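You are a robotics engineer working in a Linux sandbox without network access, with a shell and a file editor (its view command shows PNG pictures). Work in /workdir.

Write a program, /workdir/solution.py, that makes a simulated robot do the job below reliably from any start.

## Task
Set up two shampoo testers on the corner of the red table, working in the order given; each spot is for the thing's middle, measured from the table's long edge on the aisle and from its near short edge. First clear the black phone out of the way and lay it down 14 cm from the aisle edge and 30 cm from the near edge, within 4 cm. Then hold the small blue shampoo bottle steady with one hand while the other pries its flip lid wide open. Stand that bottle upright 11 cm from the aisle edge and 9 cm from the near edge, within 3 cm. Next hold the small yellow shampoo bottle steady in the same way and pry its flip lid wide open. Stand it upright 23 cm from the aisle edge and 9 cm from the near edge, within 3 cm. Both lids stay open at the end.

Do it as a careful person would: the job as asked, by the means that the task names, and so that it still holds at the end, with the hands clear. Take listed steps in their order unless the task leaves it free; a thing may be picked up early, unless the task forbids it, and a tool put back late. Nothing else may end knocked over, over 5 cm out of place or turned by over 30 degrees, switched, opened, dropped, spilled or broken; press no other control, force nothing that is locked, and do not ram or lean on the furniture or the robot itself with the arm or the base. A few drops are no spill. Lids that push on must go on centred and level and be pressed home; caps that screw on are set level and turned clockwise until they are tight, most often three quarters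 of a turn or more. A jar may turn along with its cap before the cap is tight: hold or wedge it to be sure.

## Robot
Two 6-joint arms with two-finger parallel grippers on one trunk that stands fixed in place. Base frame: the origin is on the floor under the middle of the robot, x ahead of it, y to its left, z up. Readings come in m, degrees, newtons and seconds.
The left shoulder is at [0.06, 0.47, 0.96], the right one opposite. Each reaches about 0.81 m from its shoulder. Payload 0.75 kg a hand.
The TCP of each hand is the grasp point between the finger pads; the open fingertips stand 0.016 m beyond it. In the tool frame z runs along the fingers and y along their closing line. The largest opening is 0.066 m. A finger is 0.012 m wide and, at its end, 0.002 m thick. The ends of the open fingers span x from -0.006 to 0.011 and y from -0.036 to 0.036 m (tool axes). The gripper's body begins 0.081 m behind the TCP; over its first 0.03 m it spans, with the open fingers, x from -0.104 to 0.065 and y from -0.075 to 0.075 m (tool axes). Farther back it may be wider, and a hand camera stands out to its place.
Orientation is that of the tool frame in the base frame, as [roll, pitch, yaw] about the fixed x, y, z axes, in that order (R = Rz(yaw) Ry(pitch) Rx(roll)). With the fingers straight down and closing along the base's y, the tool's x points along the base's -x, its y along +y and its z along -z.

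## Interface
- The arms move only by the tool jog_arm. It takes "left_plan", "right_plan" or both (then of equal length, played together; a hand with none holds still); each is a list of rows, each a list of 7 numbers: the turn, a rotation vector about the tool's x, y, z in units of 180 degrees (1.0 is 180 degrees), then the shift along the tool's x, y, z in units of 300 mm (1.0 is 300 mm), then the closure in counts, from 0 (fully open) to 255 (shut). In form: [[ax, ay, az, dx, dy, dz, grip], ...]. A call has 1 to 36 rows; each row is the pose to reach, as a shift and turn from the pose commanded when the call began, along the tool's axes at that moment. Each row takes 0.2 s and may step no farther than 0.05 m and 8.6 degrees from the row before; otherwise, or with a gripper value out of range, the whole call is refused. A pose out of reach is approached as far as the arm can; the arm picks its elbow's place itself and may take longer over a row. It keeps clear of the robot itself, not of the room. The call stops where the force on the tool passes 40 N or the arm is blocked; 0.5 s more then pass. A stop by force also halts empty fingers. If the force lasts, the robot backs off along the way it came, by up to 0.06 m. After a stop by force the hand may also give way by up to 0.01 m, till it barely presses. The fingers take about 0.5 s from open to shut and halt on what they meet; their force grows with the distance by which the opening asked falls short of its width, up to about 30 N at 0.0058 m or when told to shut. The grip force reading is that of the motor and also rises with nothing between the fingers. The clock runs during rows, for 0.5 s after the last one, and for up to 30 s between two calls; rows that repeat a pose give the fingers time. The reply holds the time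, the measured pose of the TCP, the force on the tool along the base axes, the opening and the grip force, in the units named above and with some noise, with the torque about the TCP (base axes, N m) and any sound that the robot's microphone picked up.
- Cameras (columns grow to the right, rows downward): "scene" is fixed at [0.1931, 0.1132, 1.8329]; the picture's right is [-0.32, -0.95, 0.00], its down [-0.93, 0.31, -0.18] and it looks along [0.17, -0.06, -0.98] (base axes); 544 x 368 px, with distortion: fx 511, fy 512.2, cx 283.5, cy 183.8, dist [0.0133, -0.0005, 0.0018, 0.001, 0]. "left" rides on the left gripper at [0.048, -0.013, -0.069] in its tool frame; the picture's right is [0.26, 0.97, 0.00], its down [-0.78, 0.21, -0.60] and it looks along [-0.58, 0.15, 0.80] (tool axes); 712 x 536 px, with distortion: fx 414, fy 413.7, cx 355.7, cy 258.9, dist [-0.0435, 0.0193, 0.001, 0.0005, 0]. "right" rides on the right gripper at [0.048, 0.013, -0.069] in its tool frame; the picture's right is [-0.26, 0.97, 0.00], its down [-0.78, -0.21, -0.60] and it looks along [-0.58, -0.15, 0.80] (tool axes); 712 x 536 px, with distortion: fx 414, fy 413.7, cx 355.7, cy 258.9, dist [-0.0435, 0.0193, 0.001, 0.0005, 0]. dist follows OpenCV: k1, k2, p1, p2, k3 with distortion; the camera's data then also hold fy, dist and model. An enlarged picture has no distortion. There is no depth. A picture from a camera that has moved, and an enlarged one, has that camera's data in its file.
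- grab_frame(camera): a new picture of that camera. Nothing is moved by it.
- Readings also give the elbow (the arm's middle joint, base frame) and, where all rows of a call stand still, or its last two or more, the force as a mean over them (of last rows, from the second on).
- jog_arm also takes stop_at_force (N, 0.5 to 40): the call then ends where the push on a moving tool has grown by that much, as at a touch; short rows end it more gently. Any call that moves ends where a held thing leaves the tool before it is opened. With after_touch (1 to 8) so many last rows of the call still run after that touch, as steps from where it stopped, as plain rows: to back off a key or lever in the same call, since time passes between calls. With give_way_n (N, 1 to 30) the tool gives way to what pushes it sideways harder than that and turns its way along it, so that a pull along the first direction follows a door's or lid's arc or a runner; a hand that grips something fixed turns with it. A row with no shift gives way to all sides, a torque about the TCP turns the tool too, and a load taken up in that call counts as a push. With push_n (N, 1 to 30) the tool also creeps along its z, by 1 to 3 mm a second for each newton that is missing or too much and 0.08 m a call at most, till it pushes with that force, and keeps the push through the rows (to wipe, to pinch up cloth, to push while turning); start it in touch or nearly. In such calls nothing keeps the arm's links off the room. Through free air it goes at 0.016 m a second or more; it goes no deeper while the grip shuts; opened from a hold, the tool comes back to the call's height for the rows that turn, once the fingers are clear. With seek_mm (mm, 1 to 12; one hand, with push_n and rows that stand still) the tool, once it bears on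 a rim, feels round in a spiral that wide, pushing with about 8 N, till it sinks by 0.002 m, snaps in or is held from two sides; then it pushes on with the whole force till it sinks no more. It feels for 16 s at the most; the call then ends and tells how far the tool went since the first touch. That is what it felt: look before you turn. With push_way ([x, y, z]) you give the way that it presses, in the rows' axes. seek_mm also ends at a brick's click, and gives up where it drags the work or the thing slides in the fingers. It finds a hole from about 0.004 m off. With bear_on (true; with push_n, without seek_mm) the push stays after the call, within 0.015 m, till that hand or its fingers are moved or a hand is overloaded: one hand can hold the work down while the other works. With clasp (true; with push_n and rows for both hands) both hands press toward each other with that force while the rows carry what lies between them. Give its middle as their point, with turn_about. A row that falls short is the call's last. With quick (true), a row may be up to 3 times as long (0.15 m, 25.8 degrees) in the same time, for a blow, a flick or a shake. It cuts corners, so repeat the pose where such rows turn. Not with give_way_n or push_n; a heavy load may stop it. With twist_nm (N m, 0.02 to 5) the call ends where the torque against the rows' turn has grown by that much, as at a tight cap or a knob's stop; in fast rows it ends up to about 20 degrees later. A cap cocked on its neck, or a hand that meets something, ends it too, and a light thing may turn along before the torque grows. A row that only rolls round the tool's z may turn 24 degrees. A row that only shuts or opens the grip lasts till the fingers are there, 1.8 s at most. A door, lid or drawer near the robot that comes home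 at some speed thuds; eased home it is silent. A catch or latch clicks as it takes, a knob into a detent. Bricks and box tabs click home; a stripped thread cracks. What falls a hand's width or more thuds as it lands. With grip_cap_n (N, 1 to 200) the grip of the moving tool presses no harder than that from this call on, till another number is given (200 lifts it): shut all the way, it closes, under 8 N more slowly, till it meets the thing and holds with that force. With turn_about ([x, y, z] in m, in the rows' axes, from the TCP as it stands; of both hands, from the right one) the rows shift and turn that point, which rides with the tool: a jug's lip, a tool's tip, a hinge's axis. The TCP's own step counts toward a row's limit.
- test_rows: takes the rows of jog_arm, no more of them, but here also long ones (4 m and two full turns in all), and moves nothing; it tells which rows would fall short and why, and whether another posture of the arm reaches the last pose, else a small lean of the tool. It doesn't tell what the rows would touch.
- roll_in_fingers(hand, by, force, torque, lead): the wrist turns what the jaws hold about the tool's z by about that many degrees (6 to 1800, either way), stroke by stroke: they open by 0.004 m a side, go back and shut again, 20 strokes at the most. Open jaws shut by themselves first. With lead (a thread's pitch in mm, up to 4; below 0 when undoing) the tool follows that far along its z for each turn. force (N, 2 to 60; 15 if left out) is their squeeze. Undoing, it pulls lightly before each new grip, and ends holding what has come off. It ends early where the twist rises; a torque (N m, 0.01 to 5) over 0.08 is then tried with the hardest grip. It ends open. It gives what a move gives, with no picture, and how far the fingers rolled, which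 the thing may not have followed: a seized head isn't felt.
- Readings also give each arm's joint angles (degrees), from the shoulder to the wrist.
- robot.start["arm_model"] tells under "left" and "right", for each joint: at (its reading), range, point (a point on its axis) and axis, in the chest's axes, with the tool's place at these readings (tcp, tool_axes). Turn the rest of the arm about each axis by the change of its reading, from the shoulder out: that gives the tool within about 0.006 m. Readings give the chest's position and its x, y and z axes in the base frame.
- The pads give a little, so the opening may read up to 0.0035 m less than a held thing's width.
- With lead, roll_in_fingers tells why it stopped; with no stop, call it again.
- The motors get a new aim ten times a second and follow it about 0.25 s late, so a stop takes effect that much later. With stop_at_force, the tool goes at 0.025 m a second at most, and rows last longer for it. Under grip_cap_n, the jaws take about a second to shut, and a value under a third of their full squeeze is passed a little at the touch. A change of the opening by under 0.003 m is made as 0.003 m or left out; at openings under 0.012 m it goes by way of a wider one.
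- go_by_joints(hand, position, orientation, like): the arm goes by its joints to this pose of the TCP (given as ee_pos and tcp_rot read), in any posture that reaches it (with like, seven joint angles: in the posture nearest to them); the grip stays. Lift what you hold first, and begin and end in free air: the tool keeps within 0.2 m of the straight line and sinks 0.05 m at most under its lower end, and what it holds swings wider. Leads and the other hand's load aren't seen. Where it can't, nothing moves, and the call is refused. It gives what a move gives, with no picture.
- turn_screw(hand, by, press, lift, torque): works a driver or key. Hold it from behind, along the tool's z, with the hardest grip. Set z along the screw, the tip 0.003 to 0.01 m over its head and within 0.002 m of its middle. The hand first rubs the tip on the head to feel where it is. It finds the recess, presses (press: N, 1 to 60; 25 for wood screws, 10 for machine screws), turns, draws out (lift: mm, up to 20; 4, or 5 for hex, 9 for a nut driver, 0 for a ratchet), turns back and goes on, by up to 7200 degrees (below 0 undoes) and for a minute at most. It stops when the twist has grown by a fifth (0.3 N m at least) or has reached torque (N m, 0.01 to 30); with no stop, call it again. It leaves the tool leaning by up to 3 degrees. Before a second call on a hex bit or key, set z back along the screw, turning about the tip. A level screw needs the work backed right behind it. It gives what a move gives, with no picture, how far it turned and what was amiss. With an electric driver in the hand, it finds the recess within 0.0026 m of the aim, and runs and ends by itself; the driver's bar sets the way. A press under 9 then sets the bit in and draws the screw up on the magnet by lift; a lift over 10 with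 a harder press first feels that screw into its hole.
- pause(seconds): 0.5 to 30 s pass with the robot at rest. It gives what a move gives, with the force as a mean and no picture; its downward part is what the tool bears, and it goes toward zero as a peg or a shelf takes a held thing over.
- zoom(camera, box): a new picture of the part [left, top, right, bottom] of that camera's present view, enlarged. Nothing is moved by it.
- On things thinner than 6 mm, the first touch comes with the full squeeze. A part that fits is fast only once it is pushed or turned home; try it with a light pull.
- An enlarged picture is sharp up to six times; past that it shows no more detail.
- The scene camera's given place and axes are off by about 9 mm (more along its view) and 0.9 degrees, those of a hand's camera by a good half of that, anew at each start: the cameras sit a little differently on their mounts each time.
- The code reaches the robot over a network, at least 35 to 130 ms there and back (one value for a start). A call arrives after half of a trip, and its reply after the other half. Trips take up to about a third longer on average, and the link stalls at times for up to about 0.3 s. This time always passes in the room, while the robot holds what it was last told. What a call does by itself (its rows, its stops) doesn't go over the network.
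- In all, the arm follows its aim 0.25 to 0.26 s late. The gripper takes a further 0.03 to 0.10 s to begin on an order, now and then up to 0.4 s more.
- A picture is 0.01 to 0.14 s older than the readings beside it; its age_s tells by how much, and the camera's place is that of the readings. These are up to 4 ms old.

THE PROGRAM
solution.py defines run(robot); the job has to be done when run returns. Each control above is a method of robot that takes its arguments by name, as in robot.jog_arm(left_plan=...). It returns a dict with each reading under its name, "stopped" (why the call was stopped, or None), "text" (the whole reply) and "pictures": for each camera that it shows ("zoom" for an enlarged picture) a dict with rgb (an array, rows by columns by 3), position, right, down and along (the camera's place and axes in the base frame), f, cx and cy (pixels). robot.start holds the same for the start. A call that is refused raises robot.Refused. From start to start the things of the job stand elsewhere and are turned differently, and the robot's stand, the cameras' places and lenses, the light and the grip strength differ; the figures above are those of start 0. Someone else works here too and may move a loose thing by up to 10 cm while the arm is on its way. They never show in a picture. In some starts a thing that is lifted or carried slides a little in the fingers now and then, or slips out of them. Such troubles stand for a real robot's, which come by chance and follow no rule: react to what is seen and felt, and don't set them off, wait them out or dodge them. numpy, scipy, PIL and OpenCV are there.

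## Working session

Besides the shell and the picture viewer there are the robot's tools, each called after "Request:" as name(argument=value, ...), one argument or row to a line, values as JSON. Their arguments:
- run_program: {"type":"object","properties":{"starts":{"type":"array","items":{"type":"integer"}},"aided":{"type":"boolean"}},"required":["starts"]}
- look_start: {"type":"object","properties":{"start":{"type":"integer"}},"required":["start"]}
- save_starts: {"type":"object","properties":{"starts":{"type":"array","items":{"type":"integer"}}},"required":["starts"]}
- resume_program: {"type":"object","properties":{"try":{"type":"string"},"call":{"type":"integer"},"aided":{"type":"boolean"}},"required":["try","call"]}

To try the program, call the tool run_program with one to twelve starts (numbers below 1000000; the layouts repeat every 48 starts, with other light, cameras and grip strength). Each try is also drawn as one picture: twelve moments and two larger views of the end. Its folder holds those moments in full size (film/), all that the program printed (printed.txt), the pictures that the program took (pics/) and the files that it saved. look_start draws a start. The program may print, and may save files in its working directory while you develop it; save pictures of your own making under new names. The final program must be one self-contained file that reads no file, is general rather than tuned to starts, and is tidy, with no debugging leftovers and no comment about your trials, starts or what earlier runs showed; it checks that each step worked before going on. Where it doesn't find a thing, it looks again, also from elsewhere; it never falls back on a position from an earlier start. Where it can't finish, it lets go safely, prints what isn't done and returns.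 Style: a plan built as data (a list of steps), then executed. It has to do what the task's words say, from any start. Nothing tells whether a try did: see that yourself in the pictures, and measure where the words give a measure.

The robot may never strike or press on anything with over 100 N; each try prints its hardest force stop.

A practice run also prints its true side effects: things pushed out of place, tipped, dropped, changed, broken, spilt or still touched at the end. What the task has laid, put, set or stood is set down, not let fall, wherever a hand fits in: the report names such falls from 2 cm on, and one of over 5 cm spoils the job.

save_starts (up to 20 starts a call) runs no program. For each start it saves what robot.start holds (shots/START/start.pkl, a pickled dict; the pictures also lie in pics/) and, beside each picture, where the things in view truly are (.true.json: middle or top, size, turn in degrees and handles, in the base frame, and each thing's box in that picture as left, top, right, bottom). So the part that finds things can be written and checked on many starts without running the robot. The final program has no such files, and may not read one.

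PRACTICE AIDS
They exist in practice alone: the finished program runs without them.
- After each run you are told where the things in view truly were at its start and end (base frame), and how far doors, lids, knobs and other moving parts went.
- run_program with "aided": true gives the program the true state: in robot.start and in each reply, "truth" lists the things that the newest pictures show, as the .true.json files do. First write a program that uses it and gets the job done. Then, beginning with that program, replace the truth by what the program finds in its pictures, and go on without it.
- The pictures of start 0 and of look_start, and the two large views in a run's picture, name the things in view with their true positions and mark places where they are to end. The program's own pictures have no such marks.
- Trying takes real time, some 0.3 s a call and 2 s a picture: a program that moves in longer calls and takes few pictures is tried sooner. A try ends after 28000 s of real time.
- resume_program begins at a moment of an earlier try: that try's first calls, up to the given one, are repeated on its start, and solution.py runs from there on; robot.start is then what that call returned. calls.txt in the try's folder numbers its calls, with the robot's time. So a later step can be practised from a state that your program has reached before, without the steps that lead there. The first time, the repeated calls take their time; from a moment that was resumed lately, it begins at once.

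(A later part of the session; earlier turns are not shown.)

```bash
cd /workdir; cat src/a_head.py src/b_arm.py
```

```text
"""Sets up two shampoo testers on the corner of the red table.

The program fits outline models of the table, the phone, the bottles and its own fingers to the
pictures. One estimate holds the places of the things together with the errors of the cameras and
of the joints, so every look also calibrates the robot. Moves are chosen by a search over grips
and routes that checks reach and clearance.

Lengths are in metres and angles in degrees. A pose is a 4 x 4 matrix in the base frame. A place
is (x, y, yaw) on the table top. A spot is (from the near edge, from the aisle edge).
"""
import copy
import itertools
from collections import Counter, namedtuple

import cv2
import numpy as np
from scipy.ndimage import maximum_filter
from scipy.spatial.transform import Rotation

Step = namedtuple("Step", "action thing spot tolerance words")

PLAN = [
    Step("slide", "phone", (0.30, 0.14), 0.04, "lay the phone at its spot"),
    Step("open", "blue", (0.09, 0.11), None, "hold the blue bottle and pry its lid open"),
    Step("stand", "blue", (0.09, 0.11), 0.03, "stand the blue bottle at its spot"),
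    Step("open", "yellow", (0.09, 0.23), None, "hold the yellow bottle and pry its lid open"),
    Step("stand", "yellow", (0.09, 0.23), 0.03, "stand the yellow bottle at its spot"),
]
MOST_TRIES = 16     # moves and fresh looks, for each step


class Trouble(Exception):
    """Something did not go as expected; the step may be tried again."""


# ---------------------------------------------------------------- geometry

UP = np.array([0.0, 0.0, 1.0])


def wrap(angle):
    return (np.asarray(angle) + 180) % 360 - 180


def heading(angle):
    return np.array([np.cos(np.radians(angle)), np.sin(np.radians(angle)), 0.0])


def shift(x=0.0, y=0.0, z=0.0):
    pose = np.eye(4)
    pose[:3, 3] = x, y, z
    return pose


def turn(x=0.0, y=0.0, z=0.0):
    """The pose of a rotation vector."""
    pose = np.eye(4)
    pose[:3, :3] = cv2.Rodrigues(np.radians([x, y, z]))[0]
    return pose


def turn_of(pose):
    return Rotation.from_matrix(pose[:3, :3]).as_rotvec(degrees=True)


def place_of(pose):
    return pose[0, 3], pose[1, 3], np.degrees(np.arctan2(pose[1, 0], pose[0, 0]))


def inverse(pose):
    return np.linalg.inv(pose)


def apply(pose, points):
    return np.asarray(points) @ pose[:3, :3].T + pose[:3, 3]


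def pointing(azimuth, pitch, roll=0):
    """The tool pointing along an azimuth, pitched down; at roll 0 its camera is underneath."""
    return turn(z=azimuth) @ turn(y=90 + pitch) @ turn(z=roll)


def line(poses, stride, swivel=7):
    """Straight ways through the poses in small steps, without the first pose."""
    path = []
    for a, b in zip(poses, poses[1:]):
        way, spin = b[:3, 3] - a[:3, 3], turn_of(inverse(a) @ b)
        count = int(max(1, np.ceil(np.linalg.norm(way) / stride), np.ceil(np.linalg.norm(spin) / swivel)))
        path += [shift(*way * t) @ a @ turn(*spin * t) for t in np.arange(1, count + 1) / count]
    return path


def grid(*axes):
    return np.stack(np.meshgrid(*axes, indexing="ij"), -1).reshape(-1, len(axes)).astype(float)


def oval(half_x, half_y, z, power, count=24):
    angles = np.arange(count) * 2 * np.pi / count
    unit = np.c_[np.cos(angles), np.sin(angles)]
    return np.c_[np.sign(unit) * abs(unit) ** (2 / power) * [half_x, half_y], np.full(count, z)]


# ---------------------------------------------------------------- shapes

COLOURS = {
    "red": (160, 40, 30), "black": (28, 28, 28), "navy": (22, 22, 55), "cyan": (75, 155, 195),
    "yellow": (170, 130, 15), "brown": (110, 70, 35), "grey": (35, 35, 35), "white": (190, 185, 180),
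}
KINDS = list(COLOURS)

# A bottle's x is its wide axis; the lid's tab and the label face -y and the hinge lies at +y.
# In millimetres: the heights of the label and of the collar, which is narrow enough to be
# gripped across the wide axis, and the sections as (height, half width, half thickness).
Bottle = namedtuple("Bottle", "body lid label label_heights collar power sections lid_top")
BOTTLES = {
    "blue": Bottle("navy", "cyan", "cyan", (135, 145), 175, 3.05,
                   [(0, 26, 14), (40, 29.1, 19), (110, 33.8, 19.6), (148, 34.7, 19.5), (159, 32, 18.3),
                    (162, 24.4, 16.6), (180, 22.2, 15.3)], (20.5, 13.8)),
    "yellow": Bottle("yellow", "brown", "white", (104, 117), 146, 2.25,
                     [(0, 29, 18.8), (25, 32.8, 20.2), (65, 32.7, 20.1), (110, 28.3, 19.7), (140, 24.2, 17.3),
                      (152, 24.6, 18), (170, 20.7, 15)], (19, 13.3)),
}
LID_THICKNESS = 0.010
LID_POWER = 2.6
HINGE = 0.015
TAB = ((-0.008, 0.008), (-0.018, -0.014), (0.006, 0.008))
PHONE = np.array([0.074, 0.154, 0.009])
PHONE_CORNER = 0.012
TRIM = 0.021
THINGS = ("phone", *BOTTLES)
CALLED = {"table": "table's corner", "phone": "phone", "blue": "blue bottle", "yellow": "yellow bottle"}

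FULL_OPENING = 0.066
FINGERTIP = np.array([0.004, 0.0, 0.0156])
# Sections of a finger: (z, x from, x to, inner face, outer face), the faces counted from the pad.
FINGER = ((0.0156, -0.0011, 0.0088, -0.0005, 0.0012), (-0.055, -0.026, 0.023, 0.0062, 0.0318))
# The rail, the bracket opposite the camera, the camera and the wrist, in the tool's axes.
HAND_BOXES = (
    ((-0.033, 0.033), (-0.075, 0.075), (-0.111, -0.081)),
    ((-0.110, -0.030), (-0.024, 0.024), (-0.150, -0.097)),
    ((0.030, 0.066), (-0.028, 0.028), (-0.095, -0.066)),
    ((-0.036, 0.036), (-0.034, 0.034), (-0.225, -0.111)),
)
FOREARM_RADIUS = 0.035

# From the table's corner: the free part of the top, and the goods, the step and the controller.
FREE_TOP = ((0.0, 0.46), (0.0, 0.40))
FURNISHING = (
    ((0.075, 0.17), (0.38, 1.2), (-0.1, 0.05)),
    ((0.17, 0.29), (0.38, 1.2), (-0.1, 0.08)),
    ((0.29, 1.0), (0.32, 1.2), (-0.1, 0.075)),
    ((0.46, 0.60), (0.04, 0.22), (-0.1, 0.07)),
)
ROBOT_BOARD = ((-0.3, 0.18), (-0.7, 0.7), (0.0, 0.83))


def neck_height(name):
    return BOTTLES[name].sections[-1][0] / 1000


def lid_pose(name, angle):
    """The frame of the lid's underside in the bottle's frame."""
    return shift(0, HINGE, neck_height(name)) @ turn(x=-angle) @ shift(y=-HINGE)


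def convex_parts(name):
    """A thing as (colour, corner points) in its own frame; a bottle's last two are lid and tab."""
    if name == "phone":
        arc = np.array([heading(a)[:2] for a in np.linspace(0, 90, 5)])
        quarter = PHONE[:2] / 2 + PHONE_CORNER * (arc - 1)
        rim = np.concatenate([quarter * signs for signs in grid((1, -1), (1, -1))])
        return [("black", np.concatenate([np.insert(rim, 2, z, 1) for z in (0.001, PHONE[2] - 0.001)]))]
    bottle = BOTTLES[name]
    sections = np.array(bottle.sections) / 1000
    rings = [oval(a, b, z, bottle.power) for z, a, b in sections[:-1]]
    rings.append(oval(*sections[-1, 1:], sections[-1, 0], LID_POWER))
    lid = np.r_[rings[-1] * [1, 1, 0], oval(*np.array(bottle.lid_top) / 1000, LID_THICKNESS, LID_POWER)]
    return [(bottle.body, np.r_[a, b]) for a, b in zip(rings, rings[1:])] + [(bottle.lid, lid), (bottle.lid, grid(*TAB))]


def label_points(name):
    """Points where the label is on a bottle's front, and the same points on its back."""
    bottle = BOTTLES[name]
    heights, *halves = np.array(bottle.sections).T
    rings = np.concatenate([oval(*(np.interp(z, heights, half) for half in halves), z, bottle.power, 48)
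                            for z in bottle.label_heights]) / 1000
    return rings[abs(rings[:, 0]) < 0.02]


PARTS = {name: convex_parts(name) for name in THINGS}
TABLE_EDGES = [("red", np.array(ends)) for a, b in itertools.pairwise(np.linspace(TRIM, 0.45, 7))
               for ends in ([(b, TRIM, 0), (a, TRIM, 0)], [(TRIM, a, 0), (TRIM, b, 0)])]


def finger_corners(opening):
    return [np.concatenate([grid((x0, x1), (side * (opening / 2 + inner), side * (opening / 2 + outer)), (z,))
                            for z, x0, x1, inner, outer in FINGER]) for side in (1, -1)]


# ---------------------------------------------------------------- arms

class Link:
    """The robot's controls, with the newest readings."""

    def __init__(self, robot):
        self.robot = robot
        self.readings = dict(robot.start)

    def call(self, control, **arguments):
        try:
            reply = getattr(self.robot, control)(**arguments)
        except self.robot.Refused as refusal:
            raise Trouble(f"{control} was refused: {refusal}") from None
        self.readings.update(reply)
        return reply


class Arm:
    """One arm: its kinematics, and moves in true poses that allow for its soft, sticky joints.

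    The joint angles are those of the six turning joints, in the sense of a right arm.
    """

    def __init__(self, link, side):
        self.link, self.side = link, side
        model, chest = link.readings["arm_model"][side], link.readings["chest position"]
        points = np.array(model["point"]) + chest
        sense = round(model["axis"][0][2])
        self.senses = np.array([sense, 1, 1, sense, 1, sense])
        self.shoulder = points[1]
        upper_arm = points[3] - points[1]
        self.upper_length = np.linalg.norm(upper_arm)
        self.fore_length = np.linalg.norm(points[5] - points[3])
        self.hand_length = np.linalg.norm(np.array(model["tcp"]) + chest - points[5])
        lean = np.degrees(np.arctan2(upper_arm @ heading(sense * model["at"][0]), upper_arm[2]))
        self.crook = lean - model["at"][1]
        self.limits = np.delete(np.array(model["range"]), 2, 0)
        self.mount = inverse(self.read_pose()) @ camera_pose(link.readings["pictures"][side])
        self.error = np.zeros(9)            # offsets of the joints, then of the shoulder
        self.trim = np.zeros((2, 6))        # learnt lag of each joint, going down and going up
        self.aim = self.read_pose()
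        self.closure = 0

    def read(self, key):
        return self.link.readings[f"{self.side}_{key}"]

    def read_pose(self):
        pose = shift(*self.read("ee_pos"))
        pose[:3, :3] = Rotation.from_euler("xyz", self.read("tcp_rot"), degrees=True).as_matrix()
        return pose

    def flipped(self):
        return self.read("joint angles")[5] < 0

    def elbow_and_wrist(self, joints):
        out = heading(joints[0])
        upper, fore = np.radians([joints[1] + self.crook, joints[1] + joints[2]])
        elbow = self.shoulder + self.upper_length * (np.sin(upper) * out + np.cos(upper) * UP)
        return elbow, elbow + self.fore_length * (np.sin(fore) * out + np.cos(fore) * UP)

    def forward(self, joints):
        forearm = turn(z=joints[0]) @ turn(y=joints[1] + joints[2])
        hand = turn(z=joints[3]) @ turn(y=joints[4]) @ turn(z=joints[5]) @ shift(z=self.hand_length)
        return shift(*self.elbow_and_wrist(joints)[1]) @ forearm @ hand

    def solve(self, pose, flipped):
        """The joint angles for a pose; out of reach, those of the stretched arm."""
        x, y, z = pose[:3, 3] - self.hand_length * pose[:3, 2] - self.shoulder
        upper, fore = self.upper_length, self.fore_length
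        bend = np.arccos(np.clip((x * x + y * y + z * z - upper ** 2 - fore ** 2) / (2 * upper * fore), -1, 1))
        lean = np.arctan2(np.hypot(x, y), z) - np.arctan2(fore * np.sin(bend), upper + fore * np.cos(bend))
        base, lean, bend = np.degrees([np.arctan2(y, x), lean, bend])
        hand = (turn(z=base) @ turn(y=lean + bend)).T @ pose
        a, b, c = np.degrees([np.arctan2(hand[1, 2], hand[0, 2]), np.arccos(np.clip(hand[2, 2], -1, 1)),
                              np.arctan2(hand[2, 1], -hand[2, 0])])
        wrist = wrap([a + 180, -b, c + 180]) if flipped else [a, b, c]
        return np.array([base, lean - self.crook, bend + self.crook, *wrist])

    def joints(self):
        return self.solve(self.read_pose(), self.flipped())

    def true_pose(self, joints, error=None):
        error = self.error if error is None else error
        return shift(*error[6:9]) @ self.forward(joints + error[:6])

    def pose(self):
        return self.true_pose(self.joints())

    def joints_for(self, pose, flipped):
        """What the joints must read for the tool to be truly at the pose."""
        return self.solve(shift(*-self.error[6:]) @ pose, flipped) - self.error[:6]

    def joint_path(self, path, flipped):
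        """The joints along the path; None unless they stay well inside their limits, the wrist bent."""
        joints = np.array([self.joints_for(pose, flipped) for pose in path])
        inside = (joints > self.limits[:, 0] + 4).all() and (joints < self.limits[:, 1] - 4).all()
        smooth = (abs(np.diff(joints, axis=0)) < 60).all()
        bent = joints[:, 2].min() > self.crook + 13 and abs(joints[:, 4]).min() > 15
        return joints if inside and smooth and bent else None

    def manages(self, path, flipped):
        return self.joint_path(path, flipped) is not None

    def command(self, joints, way):
        """The pose to command so that joints that come along `way` (-1, 0 or 1 each) stop there."""
        elbow, wrist = self.elbow_and_wrist(joints)
        centre = 0.25 * elbow + 0.35 * wrist + 0.4 * self.forward(joints)[:3, 3]
        lever = (centre - self.shoulder) @ heading(joints[0])
        falling = np.array([0.15, 6.4 * lever, 0.9, 0, 0, 0]) + self.trim[0]
        rising = np.array([-0.15, 0.05, -0.1, 0, 0, 0]) + self.trim[1]
        return self.forward(joints - (falling * (1 - way) + rising * (1 + way)) / 2)

    def send(self, aims):
        aims = line([self.aim, *aims], 0.048, 8.3)
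        for first in range(0, len(aims), 36):
            batch = aims[first:first + 36]
            steps = [inverse(self.aim) @ aim for aim in batch]
            rows = [[*(turn_of(step) / 180).tolist(), *(step[:3, 3] / 0.3).tolist(), self.closure] for step in steps]
            reply = self.link.call("jog_arm", **{f"{self.side}_plan": rows})
            self.aim = batch[-1]
            if reply["stopped"] or "out of reach" in reply["text"]:
                self.aim = self.command(self.joints(), np.zeros(6))
                raise Trouble(f"the {self.side} arm stopped: {reply['stopped'] or 'out of reach'}")

    def follow(self, path, free=False):
        """Moves along the poses, one a row. In free air, what it misses the end by is learnt."""
        last, way, aims = self.joints(), np.zeros(6), []
        for pose in path:
            joints = self.joints_for(pose, self.flipped())
            moved = abs(joints - last) > 0.07
            way, last = np.where(moved, np.sign(joints - last), way), np.where(moved, joints, last)
            aims.append(self.command(joints, way))
        self.send(aims + [aims[-1], aims[-1], self.command(joints, np.zeros(6))])
        if free:
            self.trim += 0.5 * np.clip(self.joints() - joints, -0.4, 0.4) * [way < 0, way > 0]

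    def move(self, *poses, stride=0.025, free=False):
        self.follow(line([self.pose(), *poses], stride), free)

    def settle(self, pose, stride=0.025):
        """Moves through free air to a pose, and corrects until the tool is there."""
        for tolerance in (0.0015, 0.0025, 0.0025):
            self.move(pose, stride=stride, free=True)
            if np.linalg.norm(self.pose()[:3, 3] - pose[:3, 3]) < tolerance:
                break

    def swing(self, joints):
        aim = self.command(joints, np.zeros(6))
        angles = Rotation.from_matrix(aim[:3, :3]).as_euler("xyz", degrees=True)
        reply = self.link.call("go_by_joints", hand=self.side, position=aim[:3, 3].tolist(),
                               orientation=angles.tolist(), like=np.insert(joints * self.senses, 2, 0).tolist())
        self.aim = aim
        if reply["stopped"]:
            self.aim = self.command(self.joints(), np.zeros(6))
            raise Trouble(f"the {self.side} arm stopped: {reply['stopped']}")

    def fingers(self, opening):
        closure = int(round(255 * (1 - opening / FULL_OPENING)))
        if closure != self.closure:
            self.closure = closure
            self.send([self.aim] * 4)

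    def links(self, joints):
        """The upper arm and the forearm as (from, to, half thickness)."""
        elbow, wrist = self.elbow_and_wrist(joints)
        return (self.shoulder, elbow, 0.045), (elbow, wrist, FOREARM_RADIUS)
```

```bash
cd /workdir; cat src/c_view.py src/d_world.py
```

```text
# ---------------------------------------------------------------- pictures

def camera_pose(picture):
    pose = shift(*picture["position"])
    pose[:3, :3] = np.array([picture["right"], picture["down"], picture["along"]]).T
    return pose


def tint(rgb):
    """Colour as two hue axes and a weak brightness axis, so that shade matters little."""
    red, green, blue = np.moveaxis(np.log(np.asarray(rgb, np.float32) + 8), -1, 0)
    return np.stack([red - green, blue - green, 0.35 * (red + green + blue) / 3], -1)


SHAPE_ERROR = 0.0005
TINTS = tint(list(COLOURS.values()))
Part = namedtuple("Part", "owner kind points")      # an owner of None only hides what is behind it
Outline = namedtuple("Outline", "owners kinds ends share pixels normals scales")


class View:
    """A picture of one camera. Points are given in the camera's own axes."""

    def __init__(self, camera, picture):
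        self.camera = camera
        self.stated_pose = camera_pose(picture)
        self.rgb = cv2.GaussianBlur(picture["rgb"].astype(np.float32), (0, 0), 0.8)
        self.size = np.array(self.rgb.shape[1::-1])
        self.focus = np.array([picture["f"], picture.get("fy", picture["f"])])
        self.centre = np.array([picture["cx"], picture["cy"]])
        self.distortion = picture.get("dist", np.zeros(5))

    def project(self, points):
        k1, k2, p1, p2, _ = self.distortion
        flat = points[..., :2] / np.maximum(points[..., 2:], 1e-3)
        square = np.minimum((flat * flat).sum(-1, keepdims=True), 1.6)
        swell = 1 + k1 * square + k2 * square ** 2 + 2 * (flat @ [p2, p1])[..., None]
        return (flat * swell + square * [p2, p1]) * self.focus + self.centre

    def pick(self, image, pixels):
        index = np.clip(np.round(pixels), 0, self.size - 1).astype(int)
        return image[index[..., 1], index[..., 0]]

    def colour_shares(self):
        """For each named colour, a picture of how likely each pixel is to have it."""
        weights = np.exp(-((tint(self.rgb)[..., None, :] - TINTS) ** 2).sum(-1) / 0.18)
        return dict(zip(KINDS, np.moveaxis(weights / (weights.sum(-1, keepdims=True) + 0.01), -1, 0)))

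    def paint(self, parts):
        """The parts from far to near with their hulls, and which of them each pixel shows."""
        order = sorted((n for n, part in enumerate(parts) if part.points[:, 2].min() > 0.005),
                       key=lambda n: -np.inf if len(parts[n].points) == 2 else -np.linalg.norm(parts[n].points.mean(0)))
        shown, hulls = np.full(self.size[::-1], -1, np.int16), []
        for layer, n in enumerate(order):
            pixels = np.clip(self.project(parts[n].points), -2e4, 2e4)
            if len(pixels) == 2:
                hulls.append(np.array([0, 1]))
                continue
            hull = cv2.convexHull(pixels.astype(np.float32), returnPoints=False)[:, 0]
            cv2.fillConvexPoly(shown, np.round(pixels[hull] * 8).astype(np.int32), layer, shift=3)
            hulls.append(np.r_[hull, hull[0]])
        return order, hulls, shown

    def outline(self, parts, spacing=5):
        """Points along the visible borders of the parts, each between two of their corners."""
        order, hulls, shown = self.paint(parts)
        firsts = np.cumsum([0] + [len(part.points) for part in parts])
        corners = np.concatenate([part.points for part in parts])
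        rows = [np.zeros((0, 4))]
        for layer, (n, hull) in enumerate(zip(order, hulls)):
            if parts[n].owner:
                hull = hull + firsts[n]
                run = np.r_[0, np.cumsum(np.linalg.norm(np.diff(self.project(corners[hull]), axis=0), axis=1))]
                marks = np.arange(spacing / 2, min(run[-1], 6000), spacing)
                side = np.searchsorted(run, marks) - 1
                share = (marks - run[side]) / (run[side + 1] - run[side])
                rows.append(np.c_[hull[side], hull[side + 1], np.full(len(side), layer), share])
        rows = np.concatenate(rows)
        ends, layers, share = rows[:, :2].astype(int), rows[:, 2].astype(int), rows[:, 3:]
        start, end = corners[ends[:, 0]], corners[ends[:, 1]]
        share = share * start[:, 2:] / (share * start[:, 2:] + (1 - share) * end[:, 2:])
        points = start + share * (end - start)
        pixels, scales = self.project(points), self.focus[0] / points[:, 2]
        along = self.project(start + (share + 0.01) * (end - start)) - pixels
        normals = along[:, ::-1] * [1, -1] / (np.linalg.norm(along, axis=1, keepdims=True) + 1e-9)

        kinds = np.array([KINDS.index(parts[n].kind) for n in order] + [-1])
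        owners = np.array([parts[n].owner or "" for n in order] + [""])
        inside, outside = (self.pick(shown, pixels + k * normals) for k in (-1.5, 2))
        border = (kinds[inside] == kinds[layers]) & (kinds[outside] != kinds[layers]) & (outside < layers)
        keep = np.where(owners[layers] == "table", (inside < 0) & (outside < 0), border)
        robot = cv2.dilate((kinds[shown] == KINDS.index("grey")).astype(np.uint8), np.ones((13, 13), np.uint8))
        keep &= (owners[layers] == "fingers") | (self.pick(robot, pixels) == 0)
        keep &= ((pixels > 4) & (pixels < self.size - 5)).all(1)
        return Outline(*(column[keep] for column in (owners[layers], kinds[layers], ends, share, pixels, normals, scales)))

    def edges(self, outline, span):
        """Across each outline point: where edges lie, and how well each suits the part's colour."""
        steps = np.arange(-span - 4, span + 5)
        across = outline.pixels[:, None] + steps[:, None] * outline.normals[:, None]
        along = (outline.normals[:, ::-1] * [1, -1])[:, None]
        rgb = np.mean([cv2.remap(self.rgb, (across + k * along).astype(np.float32), None, cv2.INTER_LINEAR,
                                 borderMode=cv2.BORDER_REPLICATE) for k in (-1.5, 0, 1.5)], 0)
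        slope = np.linalg.norm(rgb[:, 2:] - rgb[:, :-2], axis=2)
        before, here, after = slope[:, 2:-4], slope[:, 3:-3], slope[:, 4:-2]
        peak = (here >= before) & (here > after)
        offsets = steps[4:-4] + peak * 0.5 * (before - after) / np.minimum(before + after - 2 * here, -1e-6)
        unlike = np.linalg.norm(tint(rgb) - TINTS[outline.kinds][:, None], axis=2)
        inside, outside = unlike[:, 1:-7], unlike[:, 7:-1]
        contrast = np.clip(here / (0.12 * rgb[:, 4:-4].mean(2) + 3) - 0.25, 0, 1)
        return offsets, peak * contrast * np.clip(4 * (outside - inside) + 0.1, 0, 1) / (1 + (inside / 0.7) ** 4)


Fit = namedtuple("Fit", "values information outline found")


def fit_outlines(view, model, prior, information, start, spans):
    """Adjusts the values until the outlines of model(values) lie on edges of the picture.

    `prior` and `information` tell what is known beforehand; `spans` are the shrinking search widths.
    """
    values, nudges = np.array(start), np.diag(0.02 / np.sqrt(np.diag(information)))
    for span in spans:
        outline = view.outline(model(values))
        if len(outline.pixels) < 10:
            return Fit(prior, information, outline, np.zeros(len(outline.pixels)))
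        offsets, strength = view.edges(outline, span)
        corners = np.array([np.concatenate([part.points for part in model(values + nudge)]) for nudge in nudges])
        points = corners[:, outline.ends[:, 0]] * (1 - outline.share) + corners[:, outline.ends[:, 1]] * outline.share
        slopes = ((view.project(points) - outline.pixels) * outline.normals).sum(2).T / np.diag(nudges)
        change = np.zeros(len(values))
        for width in np.geomspace(span / 2, max(span / 6, 1), 8):
            blur = np.hypot(width, SHAPE_ERROR * outline.scales)
            pull = strength * np.exp(-0.5 * ((offsets - (slopes @ change)[:, None]) / blur[:, None]) ** 2)
            total = pull.sum(1)
            found = total / (total + 0.15)
            weighted = slopes.T * found / (3 * blur) ** 2
            gained = weighted @ slopes
            targets = (pull * offsets).sum(1) / (total + 1e-9)
            change = np.linalg.solve(information + gained, weighted @ targets - information @ (values - prior))
        values += change
    return Fit(values, information + gained, outline, found)


def support(fit, *owners):
    """The share of the owners' outline that lies on edges; None if too little of it is in view."""
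    own = np.isin(fit.outline.owners, owners)
    return fit.found[own].mean() if own.sum() >= 15 else None


# ---------------------------------------------------------------- what the robot knows

# How far each value may be off before it is seen. The table and the things have
# (x, y, yaw, height, lean about x, lean about y, lid angle); a zero is never estimated.
DOUBTS = {
    "table": (0.02, 0.02, 1.0, 0.004, 0, 0, 0),
    "scene camera": (0.006, 0.006, 0.010, 0.8, 0.8, 0.8),
    "left camera": (0.0045,) * 3 + (0.4,) * 3,
    "right camera": (0.0045,) * 3 + (0.4,) * 3,
    "left arm": (0.6, 0.6, 0.6, 2.0, 1.5, 2.0) + (0.003,) * 3,
    "right arm": (0.6, 0.6, 0.6, 2.0, 1.5, 2.0) + (0.003,) * 3,
    "shake": (0.0007,) * 3 + (0.12,) * 3,
    **{name: (0,) * 7 for name in THINGS},
}
RESTING = (0.002, 0.002, 2, 0, 0, 0, 0)
HANDLED = (0.008, 0.008, 8, 0, 0, 0, 0)
HELD = (0.003, 0.003, 3, 0.002, 1.5, 1.5, 0)
SIGHTED = {"table": DOUBTS["table"], **dict.fromkeys(THINGS, (0.02, 0.02, 20, 0, 0, 0, 0))}
TABLE_HEIGHT = 0.75
CORNER_RANGE = ((0.12, 0.5), (-0.4, 0.15))      # where the table's corner is searched for
YAW, HEIGHT, LID = 2, 3, 6
LID_ANGLES = (0, 45, 70, 90, 105, 120, 135, 150)
# Shares of a thing's outline that must lie on edges for it to count as seen, and as beyond doubt.
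SEEN, SURE = 0.42, 0.62
SPANS = (36, 22, 13, 8, 5)
Sighting = namedtuple("Sighting", "score share place")


def shifted(place, former, symmetry=360):
    """Whether two places differ by more than the eye's error."""
    swivel = (place[YAW] - former[YAW] + symmetry / 2) % symmetry - symmetry / 2
    return np.linalg.norm(np.subtract(place[:2], former[:2])) > 0.01 or abs(swivel) > 12


def search_pattern(name, lid_angle):
    """Colours expected at points of a thing, as (weight, colour, points), and the yaws to try."""
    if name == "table":
        run = np.linspace(0.03, 0.33, 14)
        strips = [np.r_[grid(run, across, (0,)), grid(across, run, (0,))] for across in ((0.028, 0.036), (0.014, 0.004))]
        return [(1, "red", strips[0]), (-1, "red", strips[1])], np.arange(-6, 7, 2)
    if name == "phone":
        inner, outer = (oval(*PHONE[:2] / 2 + gap, PHONE[2], 6, 32) for gap in (-0.006, 0.007))
        return [(-1, "red", np.r_[inner, inner[::2] * [0.4, 0.4, 1]]), (1, "red", outer)], np.arange(0, 180, 10)
    bottle, lid = BOTTLES[name], lid_pose(name, lid_angle)
    face = LID_THICKNESS * (lid_angle < 90)
    top, around = (apply(lid, oval(*halves, face, 2, 12)) for halves in ((0.015, 0.009), (0.028, 0.022)))
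    body = np.concatenate([oval(0.021, 0.011, z, 2, 6) for z in (0.03, 0.07, 0.11)])
    halo = np.concatenate([oval(0.043, 0.030, z, 2, 8) for z in (0.0, 0.05, 0.10)])
    return [(0.7, bottle.lid, top), (-0.5, bottle.body, top), (-0.5, bottle.lid, around),
            (1, bottle.body, body), (-0.5, "red", body), (-1, bottle.body, halo),
            (0.5, "red", halo[:8])], np.arange(0, 360 if lid_angle else 180, 30)


def is_free(spots):
    low, high = np.array(FURNISHING)[:, :2].transpose(2, 0, 1)
    return (spots > TRIM).all(1) & ~((spots[:, None] > low) & (spots[:, None] < high)).all(2).any(1)


class World:
    """One joint estimate of the table, the things and the robot's own errors."""

    def __init__(self, link, arms):
        self.link, self.arms = link, arms
        ends = np.cumsum([len(doubt) for doubt in DOUBTS.values()])
        self.index = {name: np.arange(end - len(doubt), end) for (name, doubt), end in zip(DOUBTS.items(), ends)}
        self.values = np.zeros(ends[-1])
        self.covariance = np.diag(np.concatenate(list(DOUBTS.values())) ** 2)
        self.whole_scene = View("scene", link.readings["pictures"]["scene"])
        self.known = []
        self.front_votes = dict.fromkeys(BOTTLES, 0.0)
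        self.random = np.random.default_rng(0)

    def __getitem__(self, name):
        return self.values[self.index[name]]

    def place(self, name):
        return self[name][:3]

    def frame(self, place):
        """The pose of something that stands at a place."""
        return shift(place[0], place[1], TABLE_HEIGHT + self["table"][HEIGHT]) @ turn(z=place[2])

    def pose(self, name, values=None):
        values = self.values if values is None else values
        x, y, yaw, height, lean_x, lean_y, _ = values[self.index[name]]
        below = 0 if name == "table" else values[self.index["table"][HEIGHT]]
        return shift(x, y, TABLE_HEIGHT + below + height) @ turn(lean_x, lean_y) @ turn(z=yaw)

    def point(self, spot):
        return apply(self.pose("table"), [*spot, 0])[:2]

    def expect(self, name, doubt, place=None):
        """Forgets how sure a thing's pose was; with a place, takes it to stand there."""
        index = self.index[name]
        self.covariance[index] = self.covariance[:, index] = 0
        self.covariance[index, index] = np.square(doubt)
        if place is not None:
            self.values[index[:LID]] = *place, 0, 0, 0

    # -- pictures against the estimate

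    def picture(self, camera):
        return View(camera, self.link.call("grab_frame", camera=camera)["pictures"][camera])

    def enlarged(self, points):
        """A new view of the scene camera that just takes in the points."""
        whole = self.whole_scene
        pixels = whole.project(apply(inverse(self.camera(whole, self.values)), points))
        half = np.clip((np.ptp(pixels, axis=0) / whole.size).max(), 1 / 6, 1) * whole.size / 2
        middle = np.clip((pixels.min(0) + pixels.max(0)) / 2, half, whole.size - half)
        box = np.round(np.r_[middle - half, middle + half]).astype(int).tolist()
        return View("scene", self.link.call("zoom", camera="scene", box=box)["pictures"]["zoom"])

    def overview(self):
        return self.enlarged(apply(self.pose("table"), np.r_[grid(*FREE_TOP, (0,)), grid((0.03, 0.38), (0.05, 0.36), (0.19,))]))

    def close_up(self, name):
        box = ((-0.06, 0.06), (-0.1, 0.1), (0,)) if name == "phone" else ((-0.045, 0.045), (-0.035, 0.05), (0, 0.2))
        return self.enlarged(apply(self.pose(name), grid(*box)))

    def camera(self, view, values):
        """Where the view's camera truly is."""
        error = values[self.index[f"{view.camera} camera"]]
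        pose = view.stated_pose
        if view.camera in self.arms:
            arm, shake = self.arms[view.camera], values[self.index["shake"]]
            joints = arm.solve(pose @ inverse(arm.mount), arm.flipped())
            tool = arm.true_pose(joints, values[self.index[f"{arm.side} arm"]])
            pose = tool @ shift(*shake[:3]) @ turn(*shake[3:]) @ arm.mount
        return pose @ shift(*error[:3]) @ turn(*error[3:])

    def robot_parts(self, view):
        """What of the robot may hide things from the view, in the base frame."""
        shapes = []
        for arm in self.arms.values():
            if arm.side != view.camera:
                hand = finger_corners(arm.read("grip_width")) + [grid(*box) for box in HAND_BOXES]
                shapes += [apply(arm.pose(), corners) for corners in hand]
                shapes += [(np.array([a, b])[:, None] + grid(*[(-half, half)] * 3)).reshape(-1, 3)
                           for a, b, half in arm.links(arm.joints())]
        return shapes

    def parts(self, view, values, names, robot):
        """The named things and the robot as they would appear in the view."""
        to_camera = inverse(self.camera(view, values))
        parts = [Part(None, "grey", apply(to_camera, shape)) for shape in robot]
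        for name in names:
            shapes = TABLE_EDGES if name == "table" else PARTS[name]
            poses = [to_camera @ self.pose(name, values)] * len(shapes)
            if name in BOTTLES:
                poses[-2:] = [poses[0] @ lid_pose(name, values[self.index[name][LID]])] * 2
            parts += [Part(name, kind, apply(pose, points)) for (kind, points), pose in zip(shapes, poses)]
        if view.camera in self.arms:
            arm, error = self.arms[view.camera], values[self.index[f"{view.camera} camera"]]
            to_lens = inverse(arm.mount @ shift(*error[:3]) @ turn(*error[3:]))
            parts += [Part("fingers" if arm.closure == 0 else None, "grey", apply(to_lens, corners))
                      for corners in finger_corners(arm.read("grip_width"))]
        return parts

    def fit(self, view, names, blocks, start=None, spans=SPANS):
        """Fits the values of the blocks to the view; returns their index and the fit."""
        free = np.concatenate([self.index[block] for block in blocks])
        free = free[np.diag(self.covariance)[free] > 0]
        robot = self.robot_parts(view)

        def model(some):
            values = self.values.copy()
            values[free] = some
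            return self.parts(view, values, names, robot)

        start = self.values if start is None else start
        information = np.linalg.inv(self.covariance[np.ix_(free, free)])
        return free, fit_outlines(view, model, self.values[free], information, start[free], spans)

    def learn(self, view, guesses=1):
        """Updates the estimate from a view. Returns how well each known thing's outline was found."""
        self.expect("shake", DOUBTS["shake"])
        self.values[self.index["shake"]] = 0
        robot = [f"{view.camera} camera"] + ([f"{view.camera} arm", "shake"] if view.camera in self.arms else [])
        fits = []
        for guess in range(guesses):
            start = self.random.multivariate_normal(self.values, self.covariance) if guess else None
            free, fit = self.fit(view, self.known, robot + self.known, start)
            fits.append(fit)
            if min(support(fit, name) or 1 for name in [*self.known, "fingers"]) > 0.55:
                break
        fit = max(fits, key=lambda fit: sum(support(fit, name) or 0 for name in [*self.known, "fingers"]))
        found = {name: support(fit, name) for name in self.known}
        seen = [name for name in self.known if (found[name] or 0) >= SEEN]
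        if not seen:
            return found
        if any(share is not None and share < SEEN for share in found.values()):
            start = self.values.copy()
            start[free] = fit.values
            seen += [name for name in self.known if found[name] is None]
            free, fit = self.fit(view, seen, robot + seen, start, SPANS[2:])
        gain = self.covariance[:, free] @ np.linalg.inv(self.covariance[np.ix_(free, free)])
        self.values += gain @ (fit.values - self.values[free])
        self.covariance += gain @ (np.linalg.inv(fit.information) - self.covariance[np.ix_(free, free)]) @ gain.T
        self.covariance = (self.covariance + self.covariance.T) / 2
        for arm in self.arms.values():
            arm.error = self[f"{arm.side} arm"]
        for name in BOTTLES:
            if (found.get(name) or 0) >= SEEN and self[name][LID] == 0:
                self.vote_on_front(view, name)
        return found

    def read_lid(self, view, name):
        """Takes for the lid the angle with which the bottle's outline explains most edges."""
        index, scores = self.index[name][LID], {self[name][LID]: 0}
        for self.values[index] in LID_ANGLES:
            _, fit = self.fit(view, self.known, [name], spans=SPANS[2:])
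            score = (fit.found[fit.outline.owners == name] - SEEN).sum()
            if score > 0:
                scores[self.values[index]] = score
        self.values[index] = max(scores, key=scores.get)

    def vote_on_front(self, view, name):
        """A shut bottle has the same outline turned half round; its label shows the side of the tab."""
        bottle, label = BOTTLES[name], label_points(name)
        to_camera = inverse(self.camera(view, self.values)) @ self.pose(name)
        points, sides = apply(to_camera, label), np.sign(label[:, 1])
        facing = -sides * (points @ to_camera[:3, 1]) / np.linalg.norm(points, axis=1)
        parts = self.parts(view, self.values, self.known, self.robot_parts(view))
        order, _, shown = view.paint(parts)
        pixels, shares = view.project(points), view.colour_shares()
        bare = np.isin(view.pick(shown, pixels), [layer for layer, n in enumerate(order) if parts[n].kind == bottle.body])
        visible = bare & (facing > 0.08) & ((pixels > 0) & (pixels < view.size)).all(1)
        likeness = view.pick(shares[bottle.label] - shares[bottle.body], pixels)
        vote = self.front_votes[name] - 2 * np.mean(visible * facing * sides * likeness)
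        self.front_votes[name] = min(abs(vote), 0.5)
        if vote < 0:
            self.values[self.index[name][YAW]] = wrap(self[name][YAW] + 180)

    def sightings(self, view, name):
        """Likely places in the view of the table's corner or of a thing, the best first."""
        pattern, yaws = search_pattern(name, self[name][LID])
        ranges = CORNER_RANGE if name == "table" else FREE_TOP + self["table"][:2, None]
        xs, ys = (np.arange(*ends, 0.005) for ends in ranges)
        shares, to_camera = view.colour_shares(), inverse(self.camera(view, self.values))
        origins = apply(to_camera, grid(xs, ys, (self.pose("table")[2, 3],)))[:, None]
        scores = np.array([sum(weight * view.pick(shares[kind], view.project(
            origins + points @ (to_camera @ turn(z=yaw))[:3, :3].T)).mean(1) for weight, kind, points in pattern)
            for yaw in yaws])
        if name != "table":
            scores *= is_free(grid(xs, ys) - self["table"][:2])
        scores = scores.reshape(len(yaws), len(xs), len(ys))
        best = scores.max(0)
        peaks = sorted(zip(*np.nonzero((best == maximum_filter(best, 7)) & (best > 0.3))), key=lambda peak: -best[peak])
        swivels = yaws[::2] if name in BOTTLES else (0,)
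        sightings = [max(self.sighting(view, name, (xs[i], ys[j], yaws[scores[:, i, j].argmax()] + swivel), best[i, j])
                         for swivel in swivels) for i, j in peaks[:3]]
        if self.place(name).any():
            sightings.append(self.sighting(view, name, self.place(name), best.max()))
        return sorted((sighting for sighting in sightings if sighting.share >= SEEN - 0.1), reverse=True)

    def sighting(self, view, name, place, likeness):
        """The thing fitted to the view from a rough place, leaving the estimate as it is."""
        trial = copy.copy(self)
        trial.values, trial.covariance = self.values.copy(), self.covariance.copy()
        trial.expect(name, SIGHTED[name], place)
        _, fit = trial.fit(view, sorted({name, *self.known}), [name], spans=SPANS[2:])
        share = support(fit, name) or 0
        return Sighting(share + likeness / 2, share, tuple(fit.values[:3]))

    def adopt(self, name, sighting):
        x, y, yaw = sighting.place
        if name in BOTTLES and self[name][LID] == 0:
            self.front_votes[name] = min(self.front_votes[name], 0.02)
            yaw = wrap(yaw + 180 * (abs(wrap(yaw - self[name][YAW])) > 90))
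        self.expect(name, SIGHTED[name], (x, y, yaw))
        self.known.append(name)

    def forget(self, name):
        self.known = [known for known in self.known if known != name]

    def has_moved(self, view, name, share):
        """Whether a thing with this share of its outline found is gone, or shows better elsewhere."""
        if share is None or share >= SURE:
            return False
        return share < SEEN / 2 or any(
            sighting.share > max(share, SEEN) + 0.1 and shifted(sighting.place, self.place(name), 180)
            for sighting in self.sightings(view, name))
```

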